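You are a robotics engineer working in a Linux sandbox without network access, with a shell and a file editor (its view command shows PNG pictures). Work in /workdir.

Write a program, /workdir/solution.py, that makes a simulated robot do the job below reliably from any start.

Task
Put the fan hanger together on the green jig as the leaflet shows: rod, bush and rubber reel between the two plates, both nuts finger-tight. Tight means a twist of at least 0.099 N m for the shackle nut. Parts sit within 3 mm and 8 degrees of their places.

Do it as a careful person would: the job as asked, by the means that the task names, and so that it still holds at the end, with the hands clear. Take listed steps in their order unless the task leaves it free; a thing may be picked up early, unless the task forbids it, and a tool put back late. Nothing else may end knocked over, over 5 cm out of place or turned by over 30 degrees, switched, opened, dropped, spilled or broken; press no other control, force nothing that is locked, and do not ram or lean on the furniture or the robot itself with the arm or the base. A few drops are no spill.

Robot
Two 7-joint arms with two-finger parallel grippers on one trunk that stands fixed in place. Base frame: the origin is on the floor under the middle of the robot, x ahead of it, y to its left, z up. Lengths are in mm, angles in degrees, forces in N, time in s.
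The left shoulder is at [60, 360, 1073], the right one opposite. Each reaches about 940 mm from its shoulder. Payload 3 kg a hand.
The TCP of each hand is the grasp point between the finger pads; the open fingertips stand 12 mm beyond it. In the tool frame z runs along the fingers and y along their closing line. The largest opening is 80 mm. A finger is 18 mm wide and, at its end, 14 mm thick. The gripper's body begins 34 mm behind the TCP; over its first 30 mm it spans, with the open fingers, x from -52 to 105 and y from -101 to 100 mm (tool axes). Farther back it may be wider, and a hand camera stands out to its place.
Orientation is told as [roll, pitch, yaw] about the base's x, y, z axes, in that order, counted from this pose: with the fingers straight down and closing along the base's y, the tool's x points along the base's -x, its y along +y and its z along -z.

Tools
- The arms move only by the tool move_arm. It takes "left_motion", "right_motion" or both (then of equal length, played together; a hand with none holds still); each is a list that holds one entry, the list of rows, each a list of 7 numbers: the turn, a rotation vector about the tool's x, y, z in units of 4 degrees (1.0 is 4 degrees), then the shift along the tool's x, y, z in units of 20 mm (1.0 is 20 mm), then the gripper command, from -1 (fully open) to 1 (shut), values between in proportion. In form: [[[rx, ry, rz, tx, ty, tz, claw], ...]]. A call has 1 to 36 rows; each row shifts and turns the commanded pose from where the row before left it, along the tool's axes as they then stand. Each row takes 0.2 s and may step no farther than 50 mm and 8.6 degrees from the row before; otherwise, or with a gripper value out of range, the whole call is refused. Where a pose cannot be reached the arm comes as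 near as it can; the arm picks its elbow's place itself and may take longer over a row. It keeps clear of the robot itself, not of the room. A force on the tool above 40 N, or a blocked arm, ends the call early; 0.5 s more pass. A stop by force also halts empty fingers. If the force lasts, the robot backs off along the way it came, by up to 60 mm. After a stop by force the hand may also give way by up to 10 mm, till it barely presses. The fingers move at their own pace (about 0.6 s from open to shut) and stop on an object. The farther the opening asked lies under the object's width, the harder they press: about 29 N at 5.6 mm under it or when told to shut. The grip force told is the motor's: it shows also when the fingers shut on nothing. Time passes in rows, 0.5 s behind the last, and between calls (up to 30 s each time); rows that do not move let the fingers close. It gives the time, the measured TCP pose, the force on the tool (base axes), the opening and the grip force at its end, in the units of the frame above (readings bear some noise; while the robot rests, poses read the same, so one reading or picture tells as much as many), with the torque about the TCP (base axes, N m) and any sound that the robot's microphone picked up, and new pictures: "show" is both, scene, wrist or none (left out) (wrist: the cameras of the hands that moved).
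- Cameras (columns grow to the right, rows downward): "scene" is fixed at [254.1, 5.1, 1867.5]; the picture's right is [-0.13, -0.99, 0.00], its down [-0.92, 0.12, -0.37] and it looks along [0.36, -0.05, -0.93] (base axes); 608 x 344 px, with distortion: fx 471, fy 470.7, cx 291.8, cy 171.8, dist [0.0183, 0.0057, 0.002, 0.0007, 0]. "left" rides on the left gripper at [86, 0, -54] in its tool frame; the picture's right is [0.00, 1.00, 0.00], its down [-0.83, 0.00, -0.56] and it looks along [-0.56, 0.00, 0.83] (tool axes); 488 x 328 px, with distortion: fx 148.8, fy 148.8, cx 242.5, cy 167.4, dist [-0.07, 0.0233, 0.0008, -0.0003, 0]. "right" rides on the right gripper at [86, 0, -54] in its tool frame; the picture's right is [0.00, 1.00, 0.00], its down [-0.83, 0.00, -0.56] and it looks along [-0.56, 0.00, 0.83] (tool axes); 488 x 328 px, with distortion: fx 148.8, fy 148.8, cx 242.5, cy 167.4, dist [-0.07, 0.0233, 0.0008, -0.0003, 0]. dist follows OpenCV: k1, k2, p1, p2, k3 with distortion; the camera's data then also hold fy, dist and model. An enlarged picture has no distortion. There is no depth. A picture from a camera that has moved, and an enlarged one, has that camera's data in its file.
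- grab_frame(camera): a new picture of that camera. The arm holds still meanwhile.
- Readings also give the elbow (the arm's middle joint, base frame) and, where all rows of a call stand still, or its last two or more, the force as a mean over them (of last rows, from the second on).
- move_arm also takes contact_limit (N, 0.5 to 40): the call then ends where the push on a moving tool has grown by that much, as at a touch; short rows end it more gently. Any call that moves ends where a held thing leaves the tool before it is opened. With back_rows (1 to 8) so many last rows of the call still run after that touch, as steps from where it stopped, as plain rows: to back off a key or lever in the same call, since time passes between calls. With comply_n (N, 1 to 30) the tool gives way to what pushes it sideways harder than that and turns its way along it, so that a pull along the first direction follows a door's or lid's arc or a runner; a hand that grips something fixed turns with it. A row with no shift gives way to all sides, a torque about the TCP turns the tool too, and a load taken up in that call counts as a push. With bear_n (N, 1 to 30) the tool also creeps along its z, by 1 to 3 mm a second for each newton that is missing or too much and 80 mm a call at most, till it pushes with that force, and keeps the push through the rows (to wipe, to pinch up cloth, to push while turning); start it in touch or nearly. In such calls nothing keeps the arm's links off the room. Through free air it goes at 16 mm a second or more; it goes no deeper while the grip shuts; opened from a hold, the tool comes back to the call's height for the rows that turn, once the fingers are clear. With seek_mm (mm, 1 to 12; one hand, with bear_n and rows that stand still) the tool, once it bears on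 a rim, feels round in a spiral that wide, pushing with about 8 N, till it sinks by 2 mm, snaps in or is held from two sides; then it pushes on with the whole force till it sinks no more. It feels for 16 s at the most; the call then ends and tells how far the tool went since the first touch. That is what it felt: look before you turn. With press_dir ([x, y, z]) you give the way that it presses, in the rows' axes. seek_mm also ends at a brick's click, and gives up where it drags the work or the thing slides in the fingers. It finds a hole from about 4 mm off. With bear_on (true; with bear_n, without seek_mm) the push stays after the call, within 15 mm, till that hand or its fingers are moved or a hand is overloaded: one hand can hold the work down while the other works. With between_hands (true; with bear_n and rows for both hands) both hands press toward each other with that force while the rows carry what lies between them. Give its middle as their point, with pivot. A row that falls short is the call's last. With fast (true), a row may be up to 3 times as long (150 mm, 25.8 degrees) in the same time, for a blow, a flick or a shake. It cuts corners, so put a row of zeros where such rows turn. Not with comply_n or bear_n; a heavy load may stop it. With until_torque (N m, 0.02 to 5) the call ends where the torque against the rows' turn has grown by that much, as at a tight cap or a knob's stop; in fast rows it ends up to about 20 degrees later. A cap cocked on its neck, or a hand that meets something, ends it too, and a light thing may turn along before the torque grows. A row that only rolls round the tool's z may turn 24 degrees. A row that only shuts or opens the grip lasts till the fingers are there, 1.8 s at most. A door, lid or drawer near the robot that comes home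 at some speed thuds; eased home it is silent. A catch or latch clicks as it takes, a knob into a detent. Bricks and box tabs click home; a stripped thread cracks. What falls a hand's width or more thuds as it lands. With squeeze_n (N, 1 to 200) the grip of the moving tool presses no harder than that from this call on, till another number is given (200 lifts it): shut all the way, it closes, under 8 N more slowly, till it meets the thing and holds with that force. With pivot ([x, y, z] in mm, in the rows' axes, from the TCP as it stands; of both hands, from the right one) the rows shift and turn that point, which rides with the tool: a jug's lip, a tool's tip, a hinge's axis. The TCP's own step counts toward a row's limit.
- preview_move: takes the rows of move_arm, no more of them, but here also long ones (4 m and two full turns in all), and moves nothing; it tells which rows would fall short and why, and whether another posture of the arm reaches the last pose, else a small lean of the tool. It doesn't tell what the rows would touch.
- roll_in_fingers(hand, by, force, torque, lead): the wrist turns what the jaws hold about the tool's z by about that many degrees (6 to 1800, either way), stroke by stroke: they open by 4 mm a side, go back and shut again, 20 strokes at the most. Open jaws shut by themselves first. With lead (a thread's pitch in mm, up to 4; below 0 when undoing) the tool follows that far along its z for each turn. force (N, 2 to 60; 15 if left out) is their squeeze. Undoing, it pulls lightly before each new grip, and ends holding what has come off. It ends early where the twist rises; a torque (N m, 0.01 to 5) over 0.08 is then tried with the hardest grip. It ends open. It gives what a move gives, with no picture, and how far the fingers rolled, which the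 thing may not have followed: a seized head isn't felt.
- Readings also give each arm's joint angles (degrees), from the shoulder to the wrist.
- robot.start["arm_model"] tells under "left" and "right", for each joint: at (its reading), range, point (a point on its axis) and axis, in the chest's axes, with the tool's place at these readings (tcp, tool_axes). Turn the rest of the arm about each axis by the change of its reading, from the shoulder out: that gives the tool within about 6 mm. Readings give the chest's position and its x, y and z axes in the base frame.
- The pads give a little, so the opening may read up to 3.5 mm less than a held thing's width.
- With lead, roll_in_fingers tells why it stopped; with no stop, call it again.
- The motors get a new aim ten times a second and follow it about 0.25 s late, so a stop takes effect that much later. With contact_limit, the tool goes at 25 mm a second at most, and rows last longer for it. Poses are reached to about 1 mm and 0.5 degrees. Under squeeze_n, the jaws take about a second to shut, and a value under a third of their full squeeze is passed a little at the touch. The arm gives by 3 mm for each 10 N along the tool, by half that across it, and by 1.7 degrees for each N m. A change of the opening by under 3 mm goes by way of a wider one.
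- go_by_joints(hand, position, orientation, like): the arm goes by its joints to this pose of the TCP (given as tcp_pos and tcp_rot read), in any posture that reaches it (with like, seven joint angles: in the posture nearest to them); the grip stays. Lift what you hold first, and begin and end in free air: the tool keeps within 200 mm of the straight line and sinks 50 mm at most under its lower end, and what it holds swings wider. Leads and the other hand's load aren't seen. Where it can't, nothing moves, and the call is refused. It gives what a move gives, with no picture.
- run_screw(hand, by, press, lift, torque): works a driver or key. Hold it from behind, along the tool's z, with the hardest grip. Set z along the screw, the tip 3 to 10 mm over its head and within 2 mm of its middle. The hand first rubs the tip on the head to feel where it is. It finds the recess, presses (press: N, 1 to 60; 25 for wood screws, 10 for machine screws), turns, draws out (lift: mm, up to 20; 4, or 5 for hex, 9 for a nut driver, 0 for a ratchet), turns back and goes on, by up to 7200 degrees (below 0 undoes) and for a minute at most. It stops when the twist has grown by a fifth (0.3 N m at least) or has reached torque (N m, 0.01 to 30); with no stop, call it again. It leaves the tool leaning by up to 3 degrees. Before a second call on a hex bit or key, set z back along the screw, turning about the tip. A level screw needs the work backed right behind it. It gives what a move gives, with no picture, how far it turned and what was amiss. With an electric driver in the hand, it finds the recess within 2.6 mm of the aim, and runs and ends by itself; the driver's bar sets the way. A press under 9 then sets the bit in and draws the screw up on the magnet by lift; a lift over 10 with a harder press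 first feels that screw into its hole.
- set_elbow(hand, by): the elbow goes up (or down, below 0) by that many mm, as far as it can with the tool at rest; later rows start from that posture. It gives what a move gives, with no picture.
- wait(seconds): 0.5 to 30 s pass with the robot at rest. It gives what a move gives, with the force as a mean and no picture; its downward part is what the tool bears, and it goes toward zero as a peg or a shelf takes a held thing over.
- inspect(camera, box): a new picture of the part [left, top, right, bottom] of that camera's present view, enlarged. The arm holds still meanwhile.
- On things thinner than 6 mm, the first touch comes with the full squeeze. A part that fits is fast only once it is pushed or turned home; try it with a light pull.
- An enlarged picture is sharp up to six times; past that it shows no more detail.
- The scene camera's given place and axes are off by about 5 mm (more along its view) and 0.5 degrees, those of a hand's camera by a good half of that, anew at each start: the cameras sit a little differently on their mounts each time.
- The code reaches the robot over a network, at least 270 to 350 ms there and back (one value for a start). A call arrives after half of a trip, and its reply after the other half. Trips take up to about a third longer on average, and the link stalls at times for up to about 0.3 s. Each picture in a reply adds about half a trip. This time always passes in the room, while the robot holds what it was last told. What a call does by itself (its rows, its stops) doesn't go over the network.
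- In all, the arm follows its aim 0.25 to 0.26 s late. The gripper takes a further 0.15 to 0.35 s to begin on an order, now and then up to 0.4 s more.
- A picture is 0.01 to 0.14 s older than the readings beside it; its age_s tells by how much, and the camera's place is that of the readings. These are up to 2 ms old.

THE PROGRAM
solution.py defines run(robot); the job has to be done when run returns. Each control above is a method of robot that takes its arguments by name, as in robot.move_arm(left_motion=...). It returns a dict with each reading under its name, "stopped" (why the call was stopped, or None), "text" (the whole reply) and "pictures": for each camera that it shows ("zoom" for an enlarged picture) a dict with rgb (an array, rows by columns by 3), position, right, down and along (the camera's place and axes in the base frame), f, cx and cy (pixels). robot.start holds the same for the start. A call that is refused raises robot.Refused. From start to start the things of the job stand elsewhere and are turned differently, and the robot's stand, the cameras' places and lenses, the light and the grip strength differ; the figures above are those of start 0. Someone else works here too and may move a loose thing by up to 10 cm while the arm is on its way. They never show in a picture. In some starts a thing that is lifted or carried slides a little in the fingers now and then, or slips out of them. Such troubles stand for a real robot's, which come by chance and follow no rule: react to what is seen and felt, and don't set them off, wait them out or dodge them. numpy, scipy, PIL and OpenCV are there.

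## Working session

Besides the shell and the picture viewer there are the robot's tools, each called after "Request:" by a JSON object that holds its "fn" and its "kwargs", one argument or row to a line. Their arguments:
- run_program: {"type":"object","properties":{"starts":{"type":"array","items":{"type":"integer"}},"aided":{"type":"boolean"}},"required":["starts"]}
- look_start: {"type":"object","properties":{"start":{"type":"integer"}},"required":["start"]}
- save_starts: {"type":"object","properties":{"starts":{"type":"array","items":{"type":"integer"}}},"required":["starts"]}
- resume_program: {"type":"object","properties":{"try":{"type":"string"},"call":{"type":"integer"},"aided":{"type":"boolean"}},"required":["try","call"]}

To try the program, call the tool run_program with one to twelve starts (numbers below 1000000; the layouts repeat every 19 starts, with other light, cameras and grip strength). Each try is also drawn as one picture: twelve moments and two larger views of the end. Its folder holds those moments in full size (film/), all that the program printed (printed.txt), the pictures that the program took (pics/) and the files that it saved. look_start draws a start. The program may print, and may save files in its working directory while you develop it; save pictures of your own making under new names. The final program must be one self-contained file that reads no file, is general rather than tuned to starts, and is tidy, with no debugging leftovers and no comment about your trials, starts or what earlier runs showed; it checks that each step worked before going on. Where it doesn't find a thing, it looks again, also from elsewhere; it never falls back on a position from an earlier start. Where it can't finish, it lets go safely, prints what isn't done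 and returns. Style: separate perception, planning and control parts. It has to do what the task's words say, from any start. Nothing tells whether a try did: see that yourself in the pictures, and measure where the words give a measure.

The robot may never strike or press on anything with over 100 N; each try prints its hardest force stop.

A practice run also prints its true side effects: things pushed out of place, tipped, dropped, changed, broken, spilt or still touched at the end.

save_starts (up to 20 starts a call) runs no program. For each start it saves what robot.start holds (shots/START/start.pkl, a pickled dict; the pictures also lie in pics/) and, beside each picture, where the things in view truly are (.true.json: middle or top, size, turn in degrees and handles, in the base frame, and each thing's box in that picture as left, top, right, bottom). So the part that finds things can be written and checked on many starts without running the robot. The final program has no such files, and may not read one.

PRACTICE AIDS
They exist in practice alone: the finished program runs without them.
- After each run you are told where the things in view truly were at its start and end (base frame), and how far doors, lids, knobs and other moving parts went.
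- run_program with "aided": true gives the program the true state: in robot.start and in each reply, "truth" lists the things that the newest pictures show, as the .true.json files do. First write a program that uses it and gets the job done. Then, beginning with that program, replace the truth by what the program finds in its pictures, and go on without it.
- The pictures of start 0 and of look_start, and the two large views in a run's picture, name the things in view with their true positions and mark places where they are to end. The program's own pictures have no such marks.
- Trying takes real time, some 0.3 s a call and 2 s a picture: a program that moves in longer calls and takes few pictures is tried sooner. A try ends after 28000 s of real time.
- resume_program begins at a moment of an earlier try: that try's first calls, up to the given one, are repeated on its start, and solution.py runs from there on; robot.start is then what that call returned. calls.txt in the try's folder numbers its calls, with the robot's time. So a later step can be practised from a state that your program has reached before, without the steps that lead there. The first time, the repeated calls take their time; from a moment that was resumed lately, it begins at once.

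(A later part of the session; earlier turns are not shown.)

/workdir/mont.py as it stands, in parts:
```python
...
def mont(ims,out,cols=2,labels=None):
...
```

```bash
cd /workdir && ls && cat src/a_geometry.py src/b_parts.py
```

```text
e1.py
e2.py
e3.py
e4.py
e5.py
e6.py
exp_arm.py
exp_base.py
mk.sh
mont.py
pics
runs
shots
solution.py
src
start0
t1.py
t2.py
t3.py
t4.py
t5.py
t6.py
v
"""Puts the fan hanger together on the green jig, in the order of the leaflet.

The file has four parts: geometry, perception, planning and control.
Lengths are in mm, angles in degrees and forces in N, all in the robot's base frame.
"""
import itertools
from dataclasses import dataclass, field, replace

import cv2
import numpy as np
from scipy import ndimage
from scipy.spatial.transform import Rotation

# ======================================================================================
# Geometry: poses and the shapes of the parts
# ======================================================================================

X, Y, Z = np.eye(3)


def unit(v):
    return v / np.maximum(np.linalg.norm(v, axis=-1, keepdims=True), 1e-12)


def turn(axis, degrees):
    return Rotation.from_rotvec(np.asarray(axis, float) * degrees, degrees=True).as_matrix()


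def turn_vector(matrix):
    return Rotation.from_matrix(matrix).as_rotvec(degrees=True)


def wrap(angle, period=360.0):
    return (angle + period / 2) % period - period / 2


def heading(v):
    return float(np.degrees(np.arctan2(v[1], v[0])))


def angle_between(a, b):
    return float(np.degrees(np.arccos(np.clip(unit(a) @ unit(b), -1, 1))))


def flat_distance(a, b):
    return float(np.hypot(a[0] - b[0], a[1] - b[1]))


class Pose:
    """A rigid frame: origin p, axes in the columns of R."""

    def __init__(self, p=(0, 0, 0), R=np.eye(3)):
        self.p, self.R = np.array(p, float), np.array(R, float)

    def __matmul__(self, other):
        return Pose(self.p + self.R @ other.p, self.R @ other.R)

    def __call__(self, points):
        return np.asarray(points, float) @ self.R.T + self.p

    def inverse(self):
        return Pose(-self.R.T @ self.p, self.R.T)

    def shifted(self, by):
        return Pose(self.p + by, self.R)

    def nudged(self, step):
        """Shifted by step[:3] and turned by step[3:], both in its own axes."""
        return self @ Pose(step[:3], turn(step[3:], 1))


def ring(radius, z, count=32):
    a = np.arange(count) * 2 * np.pi / count
    return np.c_[radius * np.cos(a), radius * np.sin(a), np.full(count, float(z))]


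def hexagon(across_flats, z):
    return ring(across_flats / np.sqrt(3), z, 6)


def rectangle(x0, x1, y0, y1, z):
    return np.array([[x0, y0, z], [x1, y0, z], [x1, y1, z], [x0, y1, z]], float)


class Solid:
    """A convex body between two outlines; a rounded one has no creases on its side."""

    def __init__(self, bottom, top, rounded=False, capped=(True, True)):
        self.corners = np.vstack([bottom, top])
        middle = self.corners.mean(0)
        after = np.roll(np.arange(len(bottom)), -1)
        cap = unit(np.cross(bottom - bottom.mean(0), bottom[after] - bottom.mean(0)).sum(0))
        anchors = np.vstack([bottom, bottom[0], top[0]])
        normals = np.vstack([unit(np.cross(bottom[after] - bottom, top - bottom)), cap, cap])
        normals *= np.sign(((anchors - middle) * normals).sum(1))[:, None]
        self.normals, self.offsets = normals, (normals * anchors).sum(1)
        self.edges = []
        for i, j in enumerate(after):
            self.edges.append((bottom[j], top[j], normals[i], normals[j], rounded))
            for outline, normal, shown in zip((bottom, top), normals[-2:], capped):
                if shown:
                    self.edges.append((outline[i], outline[j], normals[i], normal, False))

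    def hides(self, eye, points, margin):
        """For each point, whether the line of sight runs through the body grown by margin."""
        room = self.offsets + margin - self.normals @ eye
        rate = (points - eye) @ self.normals.T + 1e-12
        crossing = room / rate
        enter = np.where(rate < 0, crossing, 0).max(1)
        leave = np.where(rate > 0, crossing, 1).min(1)
        return np.maximum(enter, 0) < np.minimum(leave, 1)


def box(x0, x1, y0, y1, z0, z1, **options):
    return Solid(rectangle(x0, x1, y0, y1, z0), rectangle(x0, x1, y0, y1, z1), **options)


def cylinder(radius, z0, z1, **options):
    return Solid(ring(radius, z0), ring(radius, z1), rounded=True, **options)


class Shape:
    """Convex bodies and the rims of holes in them, with points spread along all edges."""

    def __init__(self, solids, rims=(), spacing=1.0):
        self.solids = solids
        edges = [edge for solid in solids for edge in solid.edges]
        for outline, normal in rims:
            edges += [(a, b, normal, normal, False)
                      for a, b in zip(outline, np.roll(outline, -1, 0))]
        rows = []
        for a, b, face, other_face, rounded in edges:
            length = np.linalg.norm(b - a)
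            count = max(1, round(length / spacing))
            rows += [(a + (b - a) * (k + 0.5) / count, (b - a) / length, face, other_face,
                      rounded, length / count) for k in range(count)]
        (self.points, self.tangents, self.faces, self.other_faces,
         self.rounded, self.lengths) = map(np.array, zip(*rows))
        self.corners = np.vstack([solid.corners for solid in solids])

    def hides(self, pose, eye, points, margin=0.0):
        to_local = pose.inverse()
        eye, points = to_local(eye), to_local(points)
        return np.any([solid.hides(eye, points, margin) for solid in self.solids], axis=0)

    def seen_from(self, eye):
        """Indices of the edge points that show from an eye given in the shape's frame."""
        sight = eye - self.points
        first = (sight * self.faces).sum(1) > 0
        second = (sight * self.other_faces).sum(1) > 0
        index = np.flatnonzero(np.where(self.rounded, first != second, first | second))
        return index[~self.hides(Pose(), eye, self.points[index], -0.1)]


BENCH = 800.0            # height of the bench top
PITCH = 52.0             # between the two bolts
JIG_TOP = 11.5           # the pocket block's top over the bench
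POCKET_FLOOR = 5.5
BOLT_LENGTH, HEAD_HEIGHT = 44.3, 5.3
PLATE_THICKNESS, SPACER_HEIGHT, NUT_HEIGHT = 3.0, 21.0, 9.0
ROD_RADIUS, ROD_HALF, ROD_HOLE = 10.5, 115.0, 102.0
THREAD_LEAD = 1.25


def bore(radius, z0, z1, x=0.0):
    return [(ring(radius, z0) + x * X, -Z), (ring(radius, z1) + x * X, Z)]


def jig_shape():
    """Origin on the bench under the inner pocket, x toward the saddle."""
    solids = [box(-82, 28, -26, 26, 0, JIG_TOP), box(28, 200, -26, 26, 0, 4),
              box(158, 170, -20, 20, 4, 27, capped=(False, False))]
    solids[2].edges = []
    return Shape(solids, [(hexagon(13.75, JIG_TOP) + x * X, Z) for x in (0, -PITCH)])


def bolt_shape():
    """Origin under the head, z toward the tip."""
    neck = BOLT_LENGTH - 2
    return Shape([Solid(hexagon(13, 0), hexagon(13, HEAD_HEIGHT)),
                  cylinder(3.95, HEAD_HEIGHT, neck, capped=(False, False)),
                  Solid(ring(3.95, neck), ring(3, BOLT_LENGTH), True, (False, True))], spacing=0.8)


def plate_shape():
    """Origin in the middle of the underside, x through the holes."""
    a = np.linspace(-np.pi / 2, np.pi / 2, 21)
    end = np.c_[PITCH / 2 + 13 * np.cos(a), 13 * np.sin(a), 0 * a]
    outline = np.vstack([end, -end])
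    return Shape([Solid(outline, outline + PLATE_THICKNESS * Z, True)],
                 [rim for x in (-PITCH / 2, PITCH / 2) for rim in bore(4.5, 0, PLATE_THICKNESS, x)])


def rod_shape():
    """Origin in the middle, x along the tube, z along its cross holes."""
    hole = ring(4.5, 0)
    hole[:, 2] = np.sqrt(ROD_RADIUS ** 2 - hole[:, 1] ** 2)
    ends = [ring(ROD_RADIUS, x)[:, [2, 0, 1]] for x in (-ROD_HALF, ROD_HALF)]
    return Shape([Solid(*ends, True)], [(hole * [1, 1, s] + x * X, s * Z)
                                        for x in (-ROD_HOLE, ROD_HOLE) for s in (1, -1)])


def reel_shape():
    return Shape([cylinder(19.5, 0, 4), cylinder(12, 4, 17, capped=(False, False)),
                  cylinder(19.5, 17, SPACER_HEIGHT)], bore(6.4, 0, SPACER_HEIGHT))


JIG = jig_shape()
SHAPES = dict(bolt=bolt_shape(), plate=plate_shape(), rod=rod_shape(), reel=reel_shape(),
              bush=Shape([cylinder(6, 0, SPACER_HEIGHT)], bore(4.4, 0, SPACER_HEIGHT)),
              nut=Shape([Solid(hexagon(13, 0), hexagon(13, NUT_HEIGHT))], bore(4.35, 0, NUT_HEIGHT), 0.7))
FINGER = Shape([box(-9, 9, -1.5, 12.5, -5, 12), Solid(rectangle(-10.5, 10.5, 6.5, 14, -5), rectangle(-10.5, 10.5, 17, 27, -25))], spacing=9)
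PALM = Shape([box(-25, 25, -100, 100, -100, -33)], spacing=99)
```

```bash
cd /workdir && cat src/c_vision.py && cat exp_arm.py && cat e6.py && cat mk.sh mont.py
```

```text
# ======================================================================================
# Perception: shapes are fitted to the edges in enlarged pictures of the hand cameras
# ======================================================================================

class View:
    """An enlarged picture, the camera's pose, and the shapes that may stand in its way."""

    def __init__(self, picture, correction, blockers=()):
        self.rgb = np.asarray(picture["rgb"], np.float32)
        self.size = np.array(self.rgb.shape[1::-1])
        self.f, self.centre = picture["f"], np.array([picture["cx"], picture["cy"]])
        axes = np.column_stack([picture["right"], picture["down"], picture["along"]])
        self.reported = Pose(picture["position"], Rotation.from_matrix(axes).as_matrix())
        self.camera = self.reported @ correction
        self.blockers = list(blockers)
        self.tone = cv2.GaussianBlur(np.log(self.rgb + 30), (0, 0), 0.7)
        self._fields = {}

    def project(self, points):
        q = (np.asarray(points) - self.camera.p) @ self.camera.R
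        return q[..., :2] / np.maximum(q[..., 2:], 1.0) * self.f + self.centre

    def rays(self, pixels):
        xy = (np.asarray(pixels, float) - self.centre) / self.f
        return np.concatenate([xy, np.ones_like(xy[..., :1])], -1) @ self.camera.R.T

    def at_height(self, pixels, z):
        rays = self.rays(pixels)
        drop = np.asarray(z - self.camera.p[2])[..., None]
        return self.camera.p + rays * drop / np.minimum(rays[..., 2:], -1e-3)

    def scale(self, point):
        """Pixels for each mm at a point."""
        return self.f / max((point - self.camera.p) @ self.camera.R[:, 2], 30.0)

    def contains(self, pixels, border=3):
        return ((pixels > border) & (pixels < self.size - 1 - border)).all(-1)

    def edge_field(self, blur):
        """Edge direction as (cos 2a, sin 2a), near zero where there is no clear edge."""
        blur = round(max(blur, 0.5) * 2) / 2
        if blur not in self._fields:
            gx, gy = (cv2.Sobel(self.tone, -1, *order, scale=1 / 8) for order in ((1, 0), (0, 1)))
            xx, yy, xy = (cv2.GaussianBlur((a * b).mean(2), (0, 0), blur)
                          for a, b in ((gx, gx), (gy, gy), (gx, gy)))
            total = xx + yy + FAINT_EDGE ** 2 / max(blur, 1.0)
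            self._fields[blur] = cv2.GaussianBlur(
                np.dstack([(xx - yy) / total, 2 * xy / total]), (0, 0), 0.7 * blur)
        return self._fields[blur]

    def outline(self, shape, pose, blockers=()):
        """The shape's visible edge points: indices, pixels, edge normals and lengths."""
        index = shape.seen_from(pose.inverse()(self.camera.p))
        points = pose(shape.points[index])
        keep = self.contains(self.project(points))
        for other, other_pose in (*self.blockers, *blockers):
            keep[keep] = ~other.hides(other_pose, self.camera.p, points[keep], -0.15)
        index, points = index[keep], points[keep]
        pixels = self.project(points)
        tangents = shape.tangents[index] @ pose.R.T
        along = unit(self.project(points + 0.05 * tangents) - pixels)
        across = np.linalg.norm(np.cross(tangents, unit(points - self.camera.p)), axis=1)
        return index, pixels, np.c_[-along[:, 1], along[:, 0]], shape.lengths[index] * across

    def nearest_edges(self, pixels, normals, reach):
        """Along each normal, the offset of the best edge within reach, and its clearness."""
        steps = np.arange(-np.ceil(reach) - 1, np.ceil(reach) + 1.1, 0.5)
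        line = pixels[:, None] + steps[None, :, None] * normals[:, None]
        sideways = np.c_[-normals[:, 1], normals[:, 0]][:, None]
        profile = np.mean([cv2.remap(self.tone, (line + k * sideways).astype(np.float32), None,
                                     cv2.INTER_LINEAR, borderMode=cv2.BORDER_REPLICATE)
                           for k in (-1.5, 0, 1.5)], axis=0)
        contrast = np.sqrt(((profile[:, 2:] - profile[:, :-2]) ** 2).mean(2))
        slope = np.linalg.norm(np.exp(profile[:, 2:]) - np.exp(profile[:, :-2]), axis=2)
        before, here, after = slope[:, :-2], slope[:, 1:-1], slope[:, 2:]
        steps, contrast = steps[2:-2], contrast[:, 1:-1] * ((here >= before) & (here > after))
        best = (np.sqrt(contrast) * np.exp(-0.5 * (steps / (0.6 * reach)) ** 2)).argmax(1)
        at = np.arange(len(pixels)), best
        bend = np.minimum(before[at] - 2 * here[at] + after[at], -1e-6)
        offsets = steps[best] + np.clip(0.25 * (before[at] - after[at]) / bend, -0.5, 0.5)
        return offsets, contrast[at] ** 2 / (contrast[at] ** 2 + (2 * FAINT_EDGE) ** 2)


FAINT_EDGE = 0.02        # change of log brightness for each pixel that just counts as an edge
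EDGE_ERROR = 0.3         # how far off a millimetre of edge may be seen


def edge_equations(view, shape, pose, reach, blockers=()):
    """Weighted linear equations that pull the shape's edges onto the picture's.

    Gives the derivatives by a nudge of the shape and of the camera, and the misses.
    """
    index, pixels, normals, lengths = view.outline(shape, pose, blockers)
    if len(index) == 0:
        return np.zeros((0, 6)), np.zeros((0, 6)), np.zeros(0)
    local = shape.points[index]
    q = view.camera.inverse()(pose(local))
    mm = q[:, 2] / view.f
    reach = max(reach / np.median(mm), 2.0)
    offsets, clearness = view.nearest_edges(pixels, normals, reach)
    weights = np.sqrt(lengths * clearness / (1 + (offsets / (0.3 * reach)) ** 2)) / EDGE_ERROR
    in_camera = np.c_[normals, -(normals * q[:, :2]).sum(1) / q[:, 2]] * weights[:, None]
    in_shape = in_camera @ view.camera.R.T @ pose.R
    return (np.c_[in_shape, np.radians(np.cross(local, in_shape))],
            -np.c_[in_camera, np.radians(np.cross(q, in_camera))], offsets * mm * weights)


def fit(views, shape, guess, freedom, axes=np.eye(3), reaches=(1.5, 1.0, 0.7, 0.5, 0.4, 0.4),
        blockers=(), start=None):
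    """The pose at which the shape's edges match the views.

    freedom tells how far it is likely to be from the guess, along and about the given axes.
    """
    pose = start or guess
    stiffness = 1 / np.maximum(freedom, 1e-3)
    for reach in reaches:
        equations = [edge_equations(view, shape, pose, reach, blockers) for view in views]
        to_axes = np.kron(np.eye(2), axes.T @ pose.R)
        away = np.r_[(pose.p - guess.p) @ axes, turn_vector(pose.R @ guess.R.T) @ axes]
        matrix = np.vstack([e[0] for e in equations] + [stiffness[:, None] * to_axes])
        misses = np.concatenate([e[2] for e in equations] + [-stiffness * away])
        pose = pose.nudged(np.linalg.lstsq(matrix, misses, rcond=None)[0])
    return pose


def match(view, shape, pose, shifts=np.zeros((1, 3)), tolerance=0.15, blockers=(), most=600):
    """For each shift of the pose, the share of the shape's edges that the picture shows."""
    index, _, normals, lengths = view.outline(shape, pose, blockers)
    if lengths.sum() < 15:
        return np.zeros(len(shifts))
    thin = slice(None, None, len(index) // most + 1)
    points, (nx, ny), lengths = pose(shape.points[index[thin]]), normals[thin].T, lengths[thin]
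    pixels = view.project(points + shifts[:, None]).astype(np.float32)
    seen = cv2.remap(view.edge_field(tolerance * view.scale(points.mean(0))), pixels, None,
                     cv2.INTER_LINEAR)
    return (seen * np.c_[nx * nx - ny * ny, 2 * nx * ny]).sum(2) @ lengths / lengths.sum()


def grid(first, second, step):
    """Shifts out to plus and minus two vectors, about a step apart."""
    spans = [np.linspace(-1, 1, 2 * int(np.ceil(np.linalg.norm(v) / step)) + 1)[:, None] * v
             for v in (first, second)]
    return (spans[0][:, None] + spans[1][None]).reshape(-1, 3)


def search(view, shape, poses, shifts, tolerance, blockers=()):
    """Each pose at its best shift, as (match, pose), the best first."""
    found = []
    for pose in poses:
        scores = match(view, shape, pose, shifts, tolerance, blockers, most=200)
        found.append((float(scores.max()), pose.shifted(shifts[scores.argmax()])))
    return sorted(found, key=lambda entry: -entry[0])


def calibrate(views, jig, jig_freedom):
    """From views of the jig at several turns of one hand: its camera's correction and the jig."""
    correction, guess = Pose(), jig
    free = [0, 1, 5]
    for reach in (6, 5, 4, 3, 2, 1.5, 1, 0.7, 0.5, 0.5):
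        equations = [edge_equations(view, JIG, jig, reach) for view in views]
        moved = guess.inverse() @ jig
        away = np.r_[moved.p[:2], turn_vector(moved.R)[2], correction.p, turn_vector(correction.R)]
        stiffness = 1 / np.r_[jig_freedom, 2, 2, 3, 0.15, 0.15, 0.15]
        matrix = np.vstack([np.c_[e[0][:, free], e[1]] for e in equations] + [np.diag(stiffness)])
        misses = np.concatenate([e[2] for e in equations] + [-stiffness * away])
        step = np.linalg.lstsq(matrix, misses, rcond=None)[0]
        jig = jig.nudged(np.r_[step[:2], 0, 0, 0, step[2]])
        correction = correction.nudged(step[3:])
        for view in views:
            view.camera = view.reported @ correction
    return correction, jig

import pickle,time
np.set_printoptions(precision=2,suppress=True,linewidth=170)
DOWN=np.diag([-1.,1,-1])
MOUNT=Pose([86.1,0,-54.3],[[0,-.8271,-.5620],[1,0,0],[0,-.5620,.8271]])
def tool(yaw,lean=0): return turn(Z,yaw)@turn(Y,lean)@DOWN
def S(p): return f"{p.p} {Rotation.from_matrix(p.R).as_euler('xyz',degrees=True)}"
OUT=[]
class Arm:
    def __init__(s,robot,side): s.r=robot; s.h=side; s.last=robot.start; s.g=-1; s.corr=Pose()
    def __getitem__(s,k): return s.last[s.h+'_'+k]
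    @property
    def pose(s): return Pose(s['tcp_pos'],Rotation.from_euler('xyz',s['tcp_rot'],degrees=True).as_matrix()@DOWN)
    def rep(s,tag=''):
        extra=[l for l in s.last['text'].split('\n') if not l.startswith(('left','right','chest','time_s','stopped'))]
        print(' ',tag,s['tcp_pos'],s['tcp_rot'],'F',s['force'],s['ft_torque'],'o',s['opening'],s['finger_force'],(s.last['stopped'] or '').split('; the commanded')[0].replace('the force on the tool changed by as much as was asked','TOUCH'),s.last['time_s'],extra or '')
    def rows(s,rows,**kw): s.last=s.r.move_arm(**{s.h+'_motion':[[[float(x) for x in r] for r in rows]]},**kw)
    def go(s,T,step=40,rest=0,quiet=False,**kw):
        P=s.pose; rv=turn_vector(P.R.T@T.R); mid=-55 if s.h=='left' else 55
        yw=lambda M:wrap(heading(M[:,1])-90-mid)
        if abs(yw(T.R)-yw(P.R))>180: rv=rv*(1-360/np.linalg.norm(rv))
        n=max(1,int(np.ceil(max(np.linalg.norm(T.p-P.p)/step,np.linalg.norm(rv)/8.4)))); R=P.R; rows=[]
        for i in range(n):
            rows.append([*(rv/n/4),*(R.T@(T.p-P.p)/n/20),s.g]); R=R@turn(rv/n,1)
        rows+=[[0]*6+[s.g]]*rest
        while rows: s.rows(rows[:36],**kw); rows=rows[36:]
        if not quiet: s.rep('go '+str(T.p))
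    def grip(s,w,n=1,**kw):
        s.g=1-w/40; s.rows([[0]*6+[s.g]]*n,**kw); s.rep(f'grip {w}')
    def look(s,pt,rad,tag=''):
        c=(s.pose@MOUNT@s.corr).inverse()(pt); x=c[:2]/c[2]; r2=x@x
        u=x*(1-.07*r2+.0233*r2*r2)*148.8+[242.5,167.4]; r=max(rad/c[2]*148.8,27)
        b=[int(max(0,u[0]-r*1.49)),int(max(0,u[1]-r)),int(min(488,u[0]+r*1.49)),int(min(328,u[1]+r))]
        rep=s.r.inspect(camera=s.h,box=b); z=rep['pictures']['zoom']; P=s.pose; w=s['opening']
        OUT.append(dict(z,tag=tag,hand=s.h,tcp=(P.p,P.R),opening=w,corr=(s.corr.p,s.corr.R),truth=rep.get('truth'))); s.truth=rep.get('truth')
        return View(z,s.corr,[(FINGER,P@Pose(k*w/2*Y,turn(Z,90-90*k))) for k in(1,-1)]+[(PALM,P)])
    def tr(s,name):
        t=s.truth['things'] if isinstance(s.truth,dict) else s.truth
        print('   truth',[(x['centre'],x['yaw'],x['tilt'],x['foot_top_z']) for x in t if x['name'].endswith(name)])
def draw(view,items,name,blockers=()):
    im=view.rgb[...,::-1].astype(np.uint8).copy()
    for shape,pose in items:
        for u in view.outline(shape,pose,blockers)[1].round().astype(int): im[u[1],u[0]]=(255,255,0)
    draw.n=getattr(draw,'n',0)+1
    if name: cv2.imwrite(f'o{draw.n:03d}_{name}.png',im)
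    return im
def save(): pickle.dump(OUT,open('out.pkl','wb')); print(' '*3000)
def locate(a,kind,p,yaws,rad,zc,span=5):
    sh=SHAPES[kind]; v=a.look(np.array(p)+zc*Z,rad,kind)
    sc,P=search(v,sh,[Pose(p,turn(Z,y)) for y in yaws],grid(span*X,span*Y,.7),.4)[0]
    P=fit([v],sh,P,[5,5,0,0,0,20 if len(yaws)>1 else 0]); print(kind,'at',S(P),round(sc,2),match(v,sh,P)); a.tr(kind); draw(v,[(sh,P)],kind); return P
def inhand(a,kind,H,rad,zc,fr=(1,.3,.3,2,10,5)):
    sh=SHAPES[kind]; G=a.pose@H; v=a.look(G(zc*Z if np.isscalar(zc) else zc),rad,kind+'_held')
    P=fit([v],sh,G,fr,a.pose.R,reaches=(3,2,2,1.5,1,.7,.5,.4,.4)); H2=a.pose.inverse()@P
    print(kind,'held: was',S(Pose(R=DOWN)@H),'is',S(Pose(R=DOWN)@H2),match(v,sh,P)); a.tr(kind); draw(v,[(sh,P)],kind+'_held'); return H2

def pick(a,kind,P,T,w,rad,zc,fr,lift=25):
    a.g=1-w/40; a.go(T.shifted(30*Z),quiet=1); a.go(T.shifted(12*Z),quiet=1); a.go(T,3,contact_limit=6)
    H=a.pose.inverse()@P; a.grip(0); a.go(a.pose.shifted(lift*Z),10,rest=1,quiet=1); return inhand(a,kind,H,rad,zc,fr)
def insert(a,kind,H,G,depth,rad,zc,fr,mouth=np.zeros(3),lim=4):
    T=G@H.inverse(); z=T.p[2]+15
    a.go(Pose([*a.pose.p[:2],max(z,a.pose.p[2])],a.pose.R),15,quiet=1); a.go(T.shifted(15*Z),20,quiet=1); a.go(T.shifted(5*Z),rest=2,quiet=1)
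    for t in range(4):
        H=inhand(a,kind,H,rad,zc,fr); T=G@H.inverse()
        for k in range(4):
            a.go(T.shifted((3 if k==0 else 1.5)*Z),rest=1,quiet=1); e=(a.pose@H)(mouth)-G(mouth)
            if k and np.hypot(*e[:2])<.35: break
        print('  err',k,e)
        a.go(T.shifted(-(depth+3)*Z),1.5,contact_limit=lim); e=(a.pose@H)(mouth)-G(mouth); print('  err',e)
        if e[2]<-depth+6: break
        a.go(T.shifted(4*Z),10,rest=2,quiet=1)
    return H
def letgo(a,kind,w,pt):
    a.grip(w); a.go(a.pose.shifted(50*Z),10,rest=2,quiet=1); v=a.look(pt,45,'placed_'+kind); a.tr(kind); a.tr('bolt'); draw(v,[],'placed')
def setup(robot):
    a=Arm(robot,'left'); b=Arm(robot,'right'); a.corr=Pose().nudged(np.array([-1.33,-1.35,8.66,-.68,.18,.2]))
    for h in a,b: h.g=max(-1,1-h['opening']/40) if h['finger_force']<3 else 1
    return a,b,Pose([740.16,148.3,800],turn(Z,-90.09))
def rough_jig(pictures):
    xs,ys=np.meshgrid(np.arange(400,1000,2.),np.arange(-500,500,2.),indexing='ij'); G=np.dstack([xs,ys,0*xs+808]); r=[]
    for z in pictures.values():
        v=View(z,Pose()); q=v.camera.inverse()(G.reshape(-1,3))
        uv=cv2.projectPoints(q,np.zeros(3),np.zeros(3),np.array([[z['f'],0,z['cx']],[0,z['fy'],z['cy']],[0,0,1]]),z['dist'])[0].reshape(*G.shape[:2],2).astype(np.float32)
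        im=cv2.remap(v.rgb,uv,None,1)
        m=((im[...,1]>1.12*im[...,0])&(im[...,1]>1.12*im[...,2])&(im[...,1]>40)).astype(np.uint8)
        n,l,st,ce=cv2.connectedComponentsWithStats(m)
        if n<2: continue
        k=1+st[1:,4].argmax(); (cx,cy),(a,b),an=cv2.minAreaRect(G[l==k][:,:2].astype(np.float32))
        if max(a,b)>260: r.append((cx,cy+58))
    return Pose([*np.median(r,0),800],turn(Z,-90))
def zoom(a,b,tag):
    rep=a.r.inspect(camera=a.h,box=b); z=rep['pictures']['zoom']; P=a.pose
    OUT.append(dict(z,tag=tag,hand=a.h,tcp=(P.p,P.R),opening=a['opening'],truth=rep.get('truth')))
def run(robot):
    t0=time.time(); a=Arm(robot,'left'); b=Arm(robot,'right'); J=rough_jig(robot.start['pictures']); print(S(J))
    b.go(Pose([400,-300,1100],DOWN),quiet=1)
    for h,ys in((a,(230,110,-10)),(b,(-110,-210,-290))):
        for k,dy in enumerate(ys):
            for dx in ((-150,-60) if k%2==0 else (-60,-150)):
                h.go(Pose([max(J.p[0]+dx,440),J.p[1]+dy,1040],DOWN),rest=1,quiet=1)
                zoom(h,[110,35,375,215],'wide')
                if dx==-60:
                    zoom(h,[180,45,305,130],'near'); zoom(h,[180,110,305,195],'near')
        if h is a: a.go(Pose([400,380,1100],DOWN),quiet=1)
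    print(time.time()-t0,t0); save()
cat src/a_geometry.py src/b_parts.py src/c_vision.py exp_arm.py $1 > solution.py; python3 -c "exec(open('solution.py').read())"
import cv2,numpy as np,sys,os
def mont(ims,out,cols=2,labels=None):
    h=max(i.shape[0] for i in ims); w=max(i.shape[1] for i in ims)
    t=[]
    for k,i in enumerate(ims):
        if i.ndim==2: i=np.dstack([i]*3)
        c=np.zeros((h,w,3),np.uint8); c[:i.shape[0],:i.shape[1]]=i
        if labels: cv2.putText(c,str(labels[k]),(3,14),0,.45,(0,255,255),1)
        t.append(c)
    while len(t)%cols: t.append(t[0]*0)
    cv2.imwrite(out,np.vstack([np.hstack(t[j:j+cols]) for j in range(0,len(t),cols)]))
if __name__=='__main__':
    mont([cv2.imread(f) for f in sys.argv[3:]],sys.argv[1],int(sys.argv[2]),[os.path.basename(f)[:-4] for f in sys.argv[3:]])
```

```bash
cd /workdir && cat > t7.py <<'E'
import pickle,sys,cv2,numpy as np
from mont import mont
s=sys.argv[1]
o=pickle.load(open(f'runs/012_start{s}/out.pkl','rb'))
w=[z for z in o if z['tag']=='wide']
mont([z['rgb'][...,::-1] for z in w],f'v/surv{s}.png',3,[f"{z['hand']} {z['tcp'][0].round()}" for z in w])
print(w[0]['f'],w[0]['rgb'].shape,w[0]['position'])
for t in w[0]['truth'] if not isinstance(w[0]['truth'],dict) else w[0]['truth']['things']: print(t)
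E
python3 t7.py 7
```

```text
256.6 (327, 488, 3) [ 453.3  233.8 1092.8]
{'name': 'white down rod', 'centre': [543.0, -162.0, 826.0], 'size': [230.0, 21.0, 21.0], 'yaw': -85.0, 'tilt': 0, 'foot_top_z': [815.0, 836.0]}
{'name': 'shackle bolt', 'centre': [623.0, 52.0, 805.0], 'size': [15.0, 13.0, 44.0], 'yaw': 79.0, 'tilt': 94, 'foot_top_z': [794.0, 817.0]}
{'name': 'shackle plate', 'centre': [712.0, 237.0, 817.0], 'size': [78.0, 26.0, 3.0], 'yaw': -73.0, 'tilt': 0, 'foot_top_z': [816.0, 819.0]}
{'name': 'shackle bolt', 'centre': [600.0, 285.0, 822.0], 'size': [15.0, 13.0, 44.0], 'yaw': -4.0, 'tilt': 0, 'foot_top_z': [800.0, 844.0]}
{'name': 'shackle plate', 'centre': [669.0, 223.0, 817.0], 'size': [78.0, 26.0, 3.0], 'yaw': -73.0, 'tilt': 0, 'foot_top_z': [816.0, 819.0]}
{'name': 'brass reel bush', 'centre': [628.0, -217.0, 810.0], 'size': [12.0, 12.0, 21.0], 'yaw': -73.0, 'tilt': 0, 'foot_top_z': [800.0, 821.0]}
{'name': 'rubber hanger reel', 'centre': [752.0, -240.0, 810.0], 'size': [40.0, 38.0, 21.0], 'yaw': 142.0, 'tilt': 0, 'foot_top_z': [800.0, 821.0]}
{'name': 'shackle nut', 'centre': [595.0, 97.0, 804.0], 'size': [13.0, 15.0, 9.0], 'yaw': -65.0, 'tilt': 0, 'foot_top_z': [800.0, 809.0]}
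{'name': 'shackle nut', 'centre': [546.0, 34.0, 804.0], 'size': [13.0, 15.0, 9.0], 'yaw': -130.0, 'tilt': 0, 'foot_top_z': [800.0, 809.0]}
{'name': 'wooden parts board', 'centre': [710.0, 236.0, 808.0], 'size': [110.0, 131.0, 16.0], 'yaw': -73.0, 'tilt': 0, 'foot_top_z': [800.0, 816.0]}
{'name': 'wooden rod rest', 'centre': [543.0, -162.0, 812.0], 'size': [200.0, 38.0, 24.0], 'yaw': -85.0, 'tilt': 0, 'foot_top_z': [800.0, 824.0]}
{'name': 'wound stator', 'centre': [898.0, 358.0, 879.0], 'size': [152.0, 152.0, 145.0], 'yaw': 100.0, 'tilt': 0, 'foot_top_z': [807.0, 952.0]}
{'name': 'beige motor cover', 'centre': [903.0, 175.0, 817.0], 'size': [168.0, 160.0, 34.0], 'yaw': 90.0, 'tilt': 0, 'foot_top_z': [800.0, 834.0]}
{'name': 'grey motor cover', 'centre': [898.0, 358.0, 818.0], 'size': [164.0, 156.0, 30.0], 'yaw': 90.0, 'tilt': 0, 'foot_top_z': [803.0, 833.0]}
```

View /workdir/v/surv7.png

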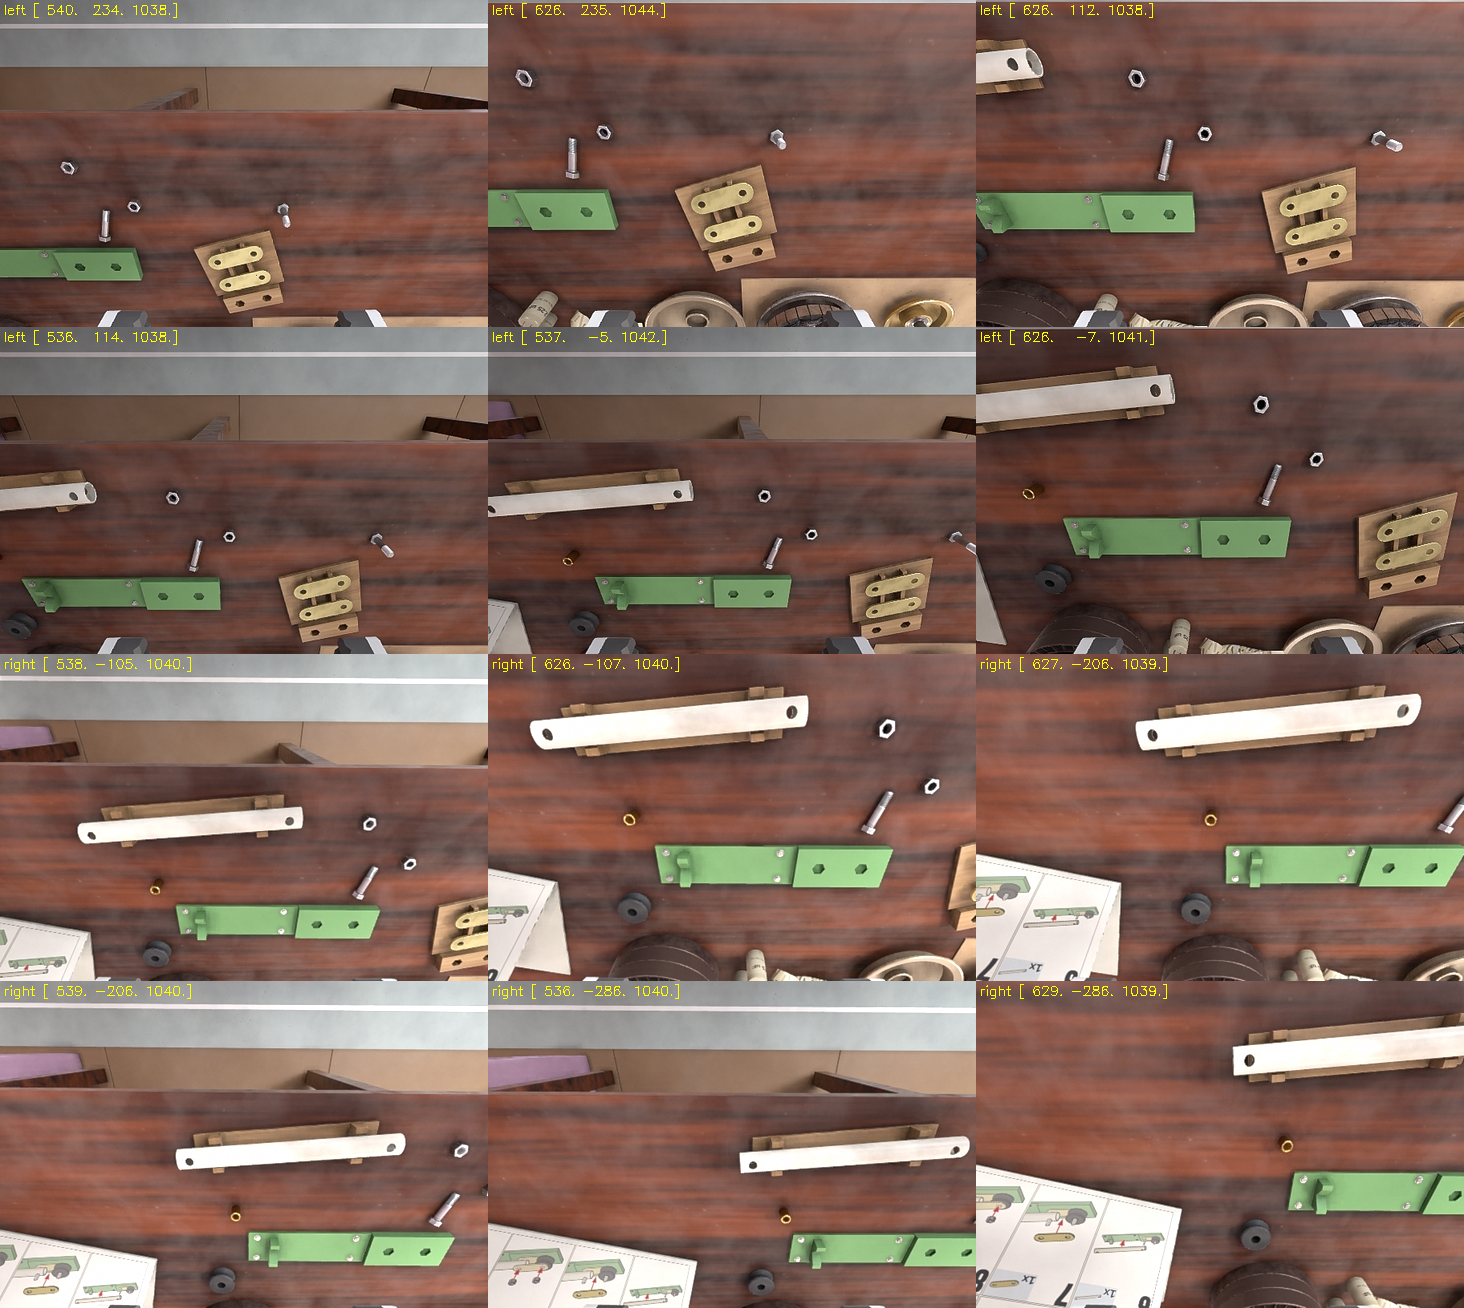

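```bash
cd /workdir && cat > t7.py <<'E'
import pickle,sys,cv2,numpy as np
from mont import mont
ims=[];lab=[]
for s in (3,4,5,9,15):
    o=pickle.load(open(f'runs/012_start{s}/out.pkl','rb'))
    w=[z for z in o if z['tag']=='wide']
    for k in (2,5,8):
        z=w[k]; ims.append(z['rgb'][...,::-1]); lab.append(f"{s} {z['hand']} {z['tcp'][0].round()}")
mont(ims,'v/surv.png',3,lab)
E
python3 t7.py
```

```text
(no output)
```

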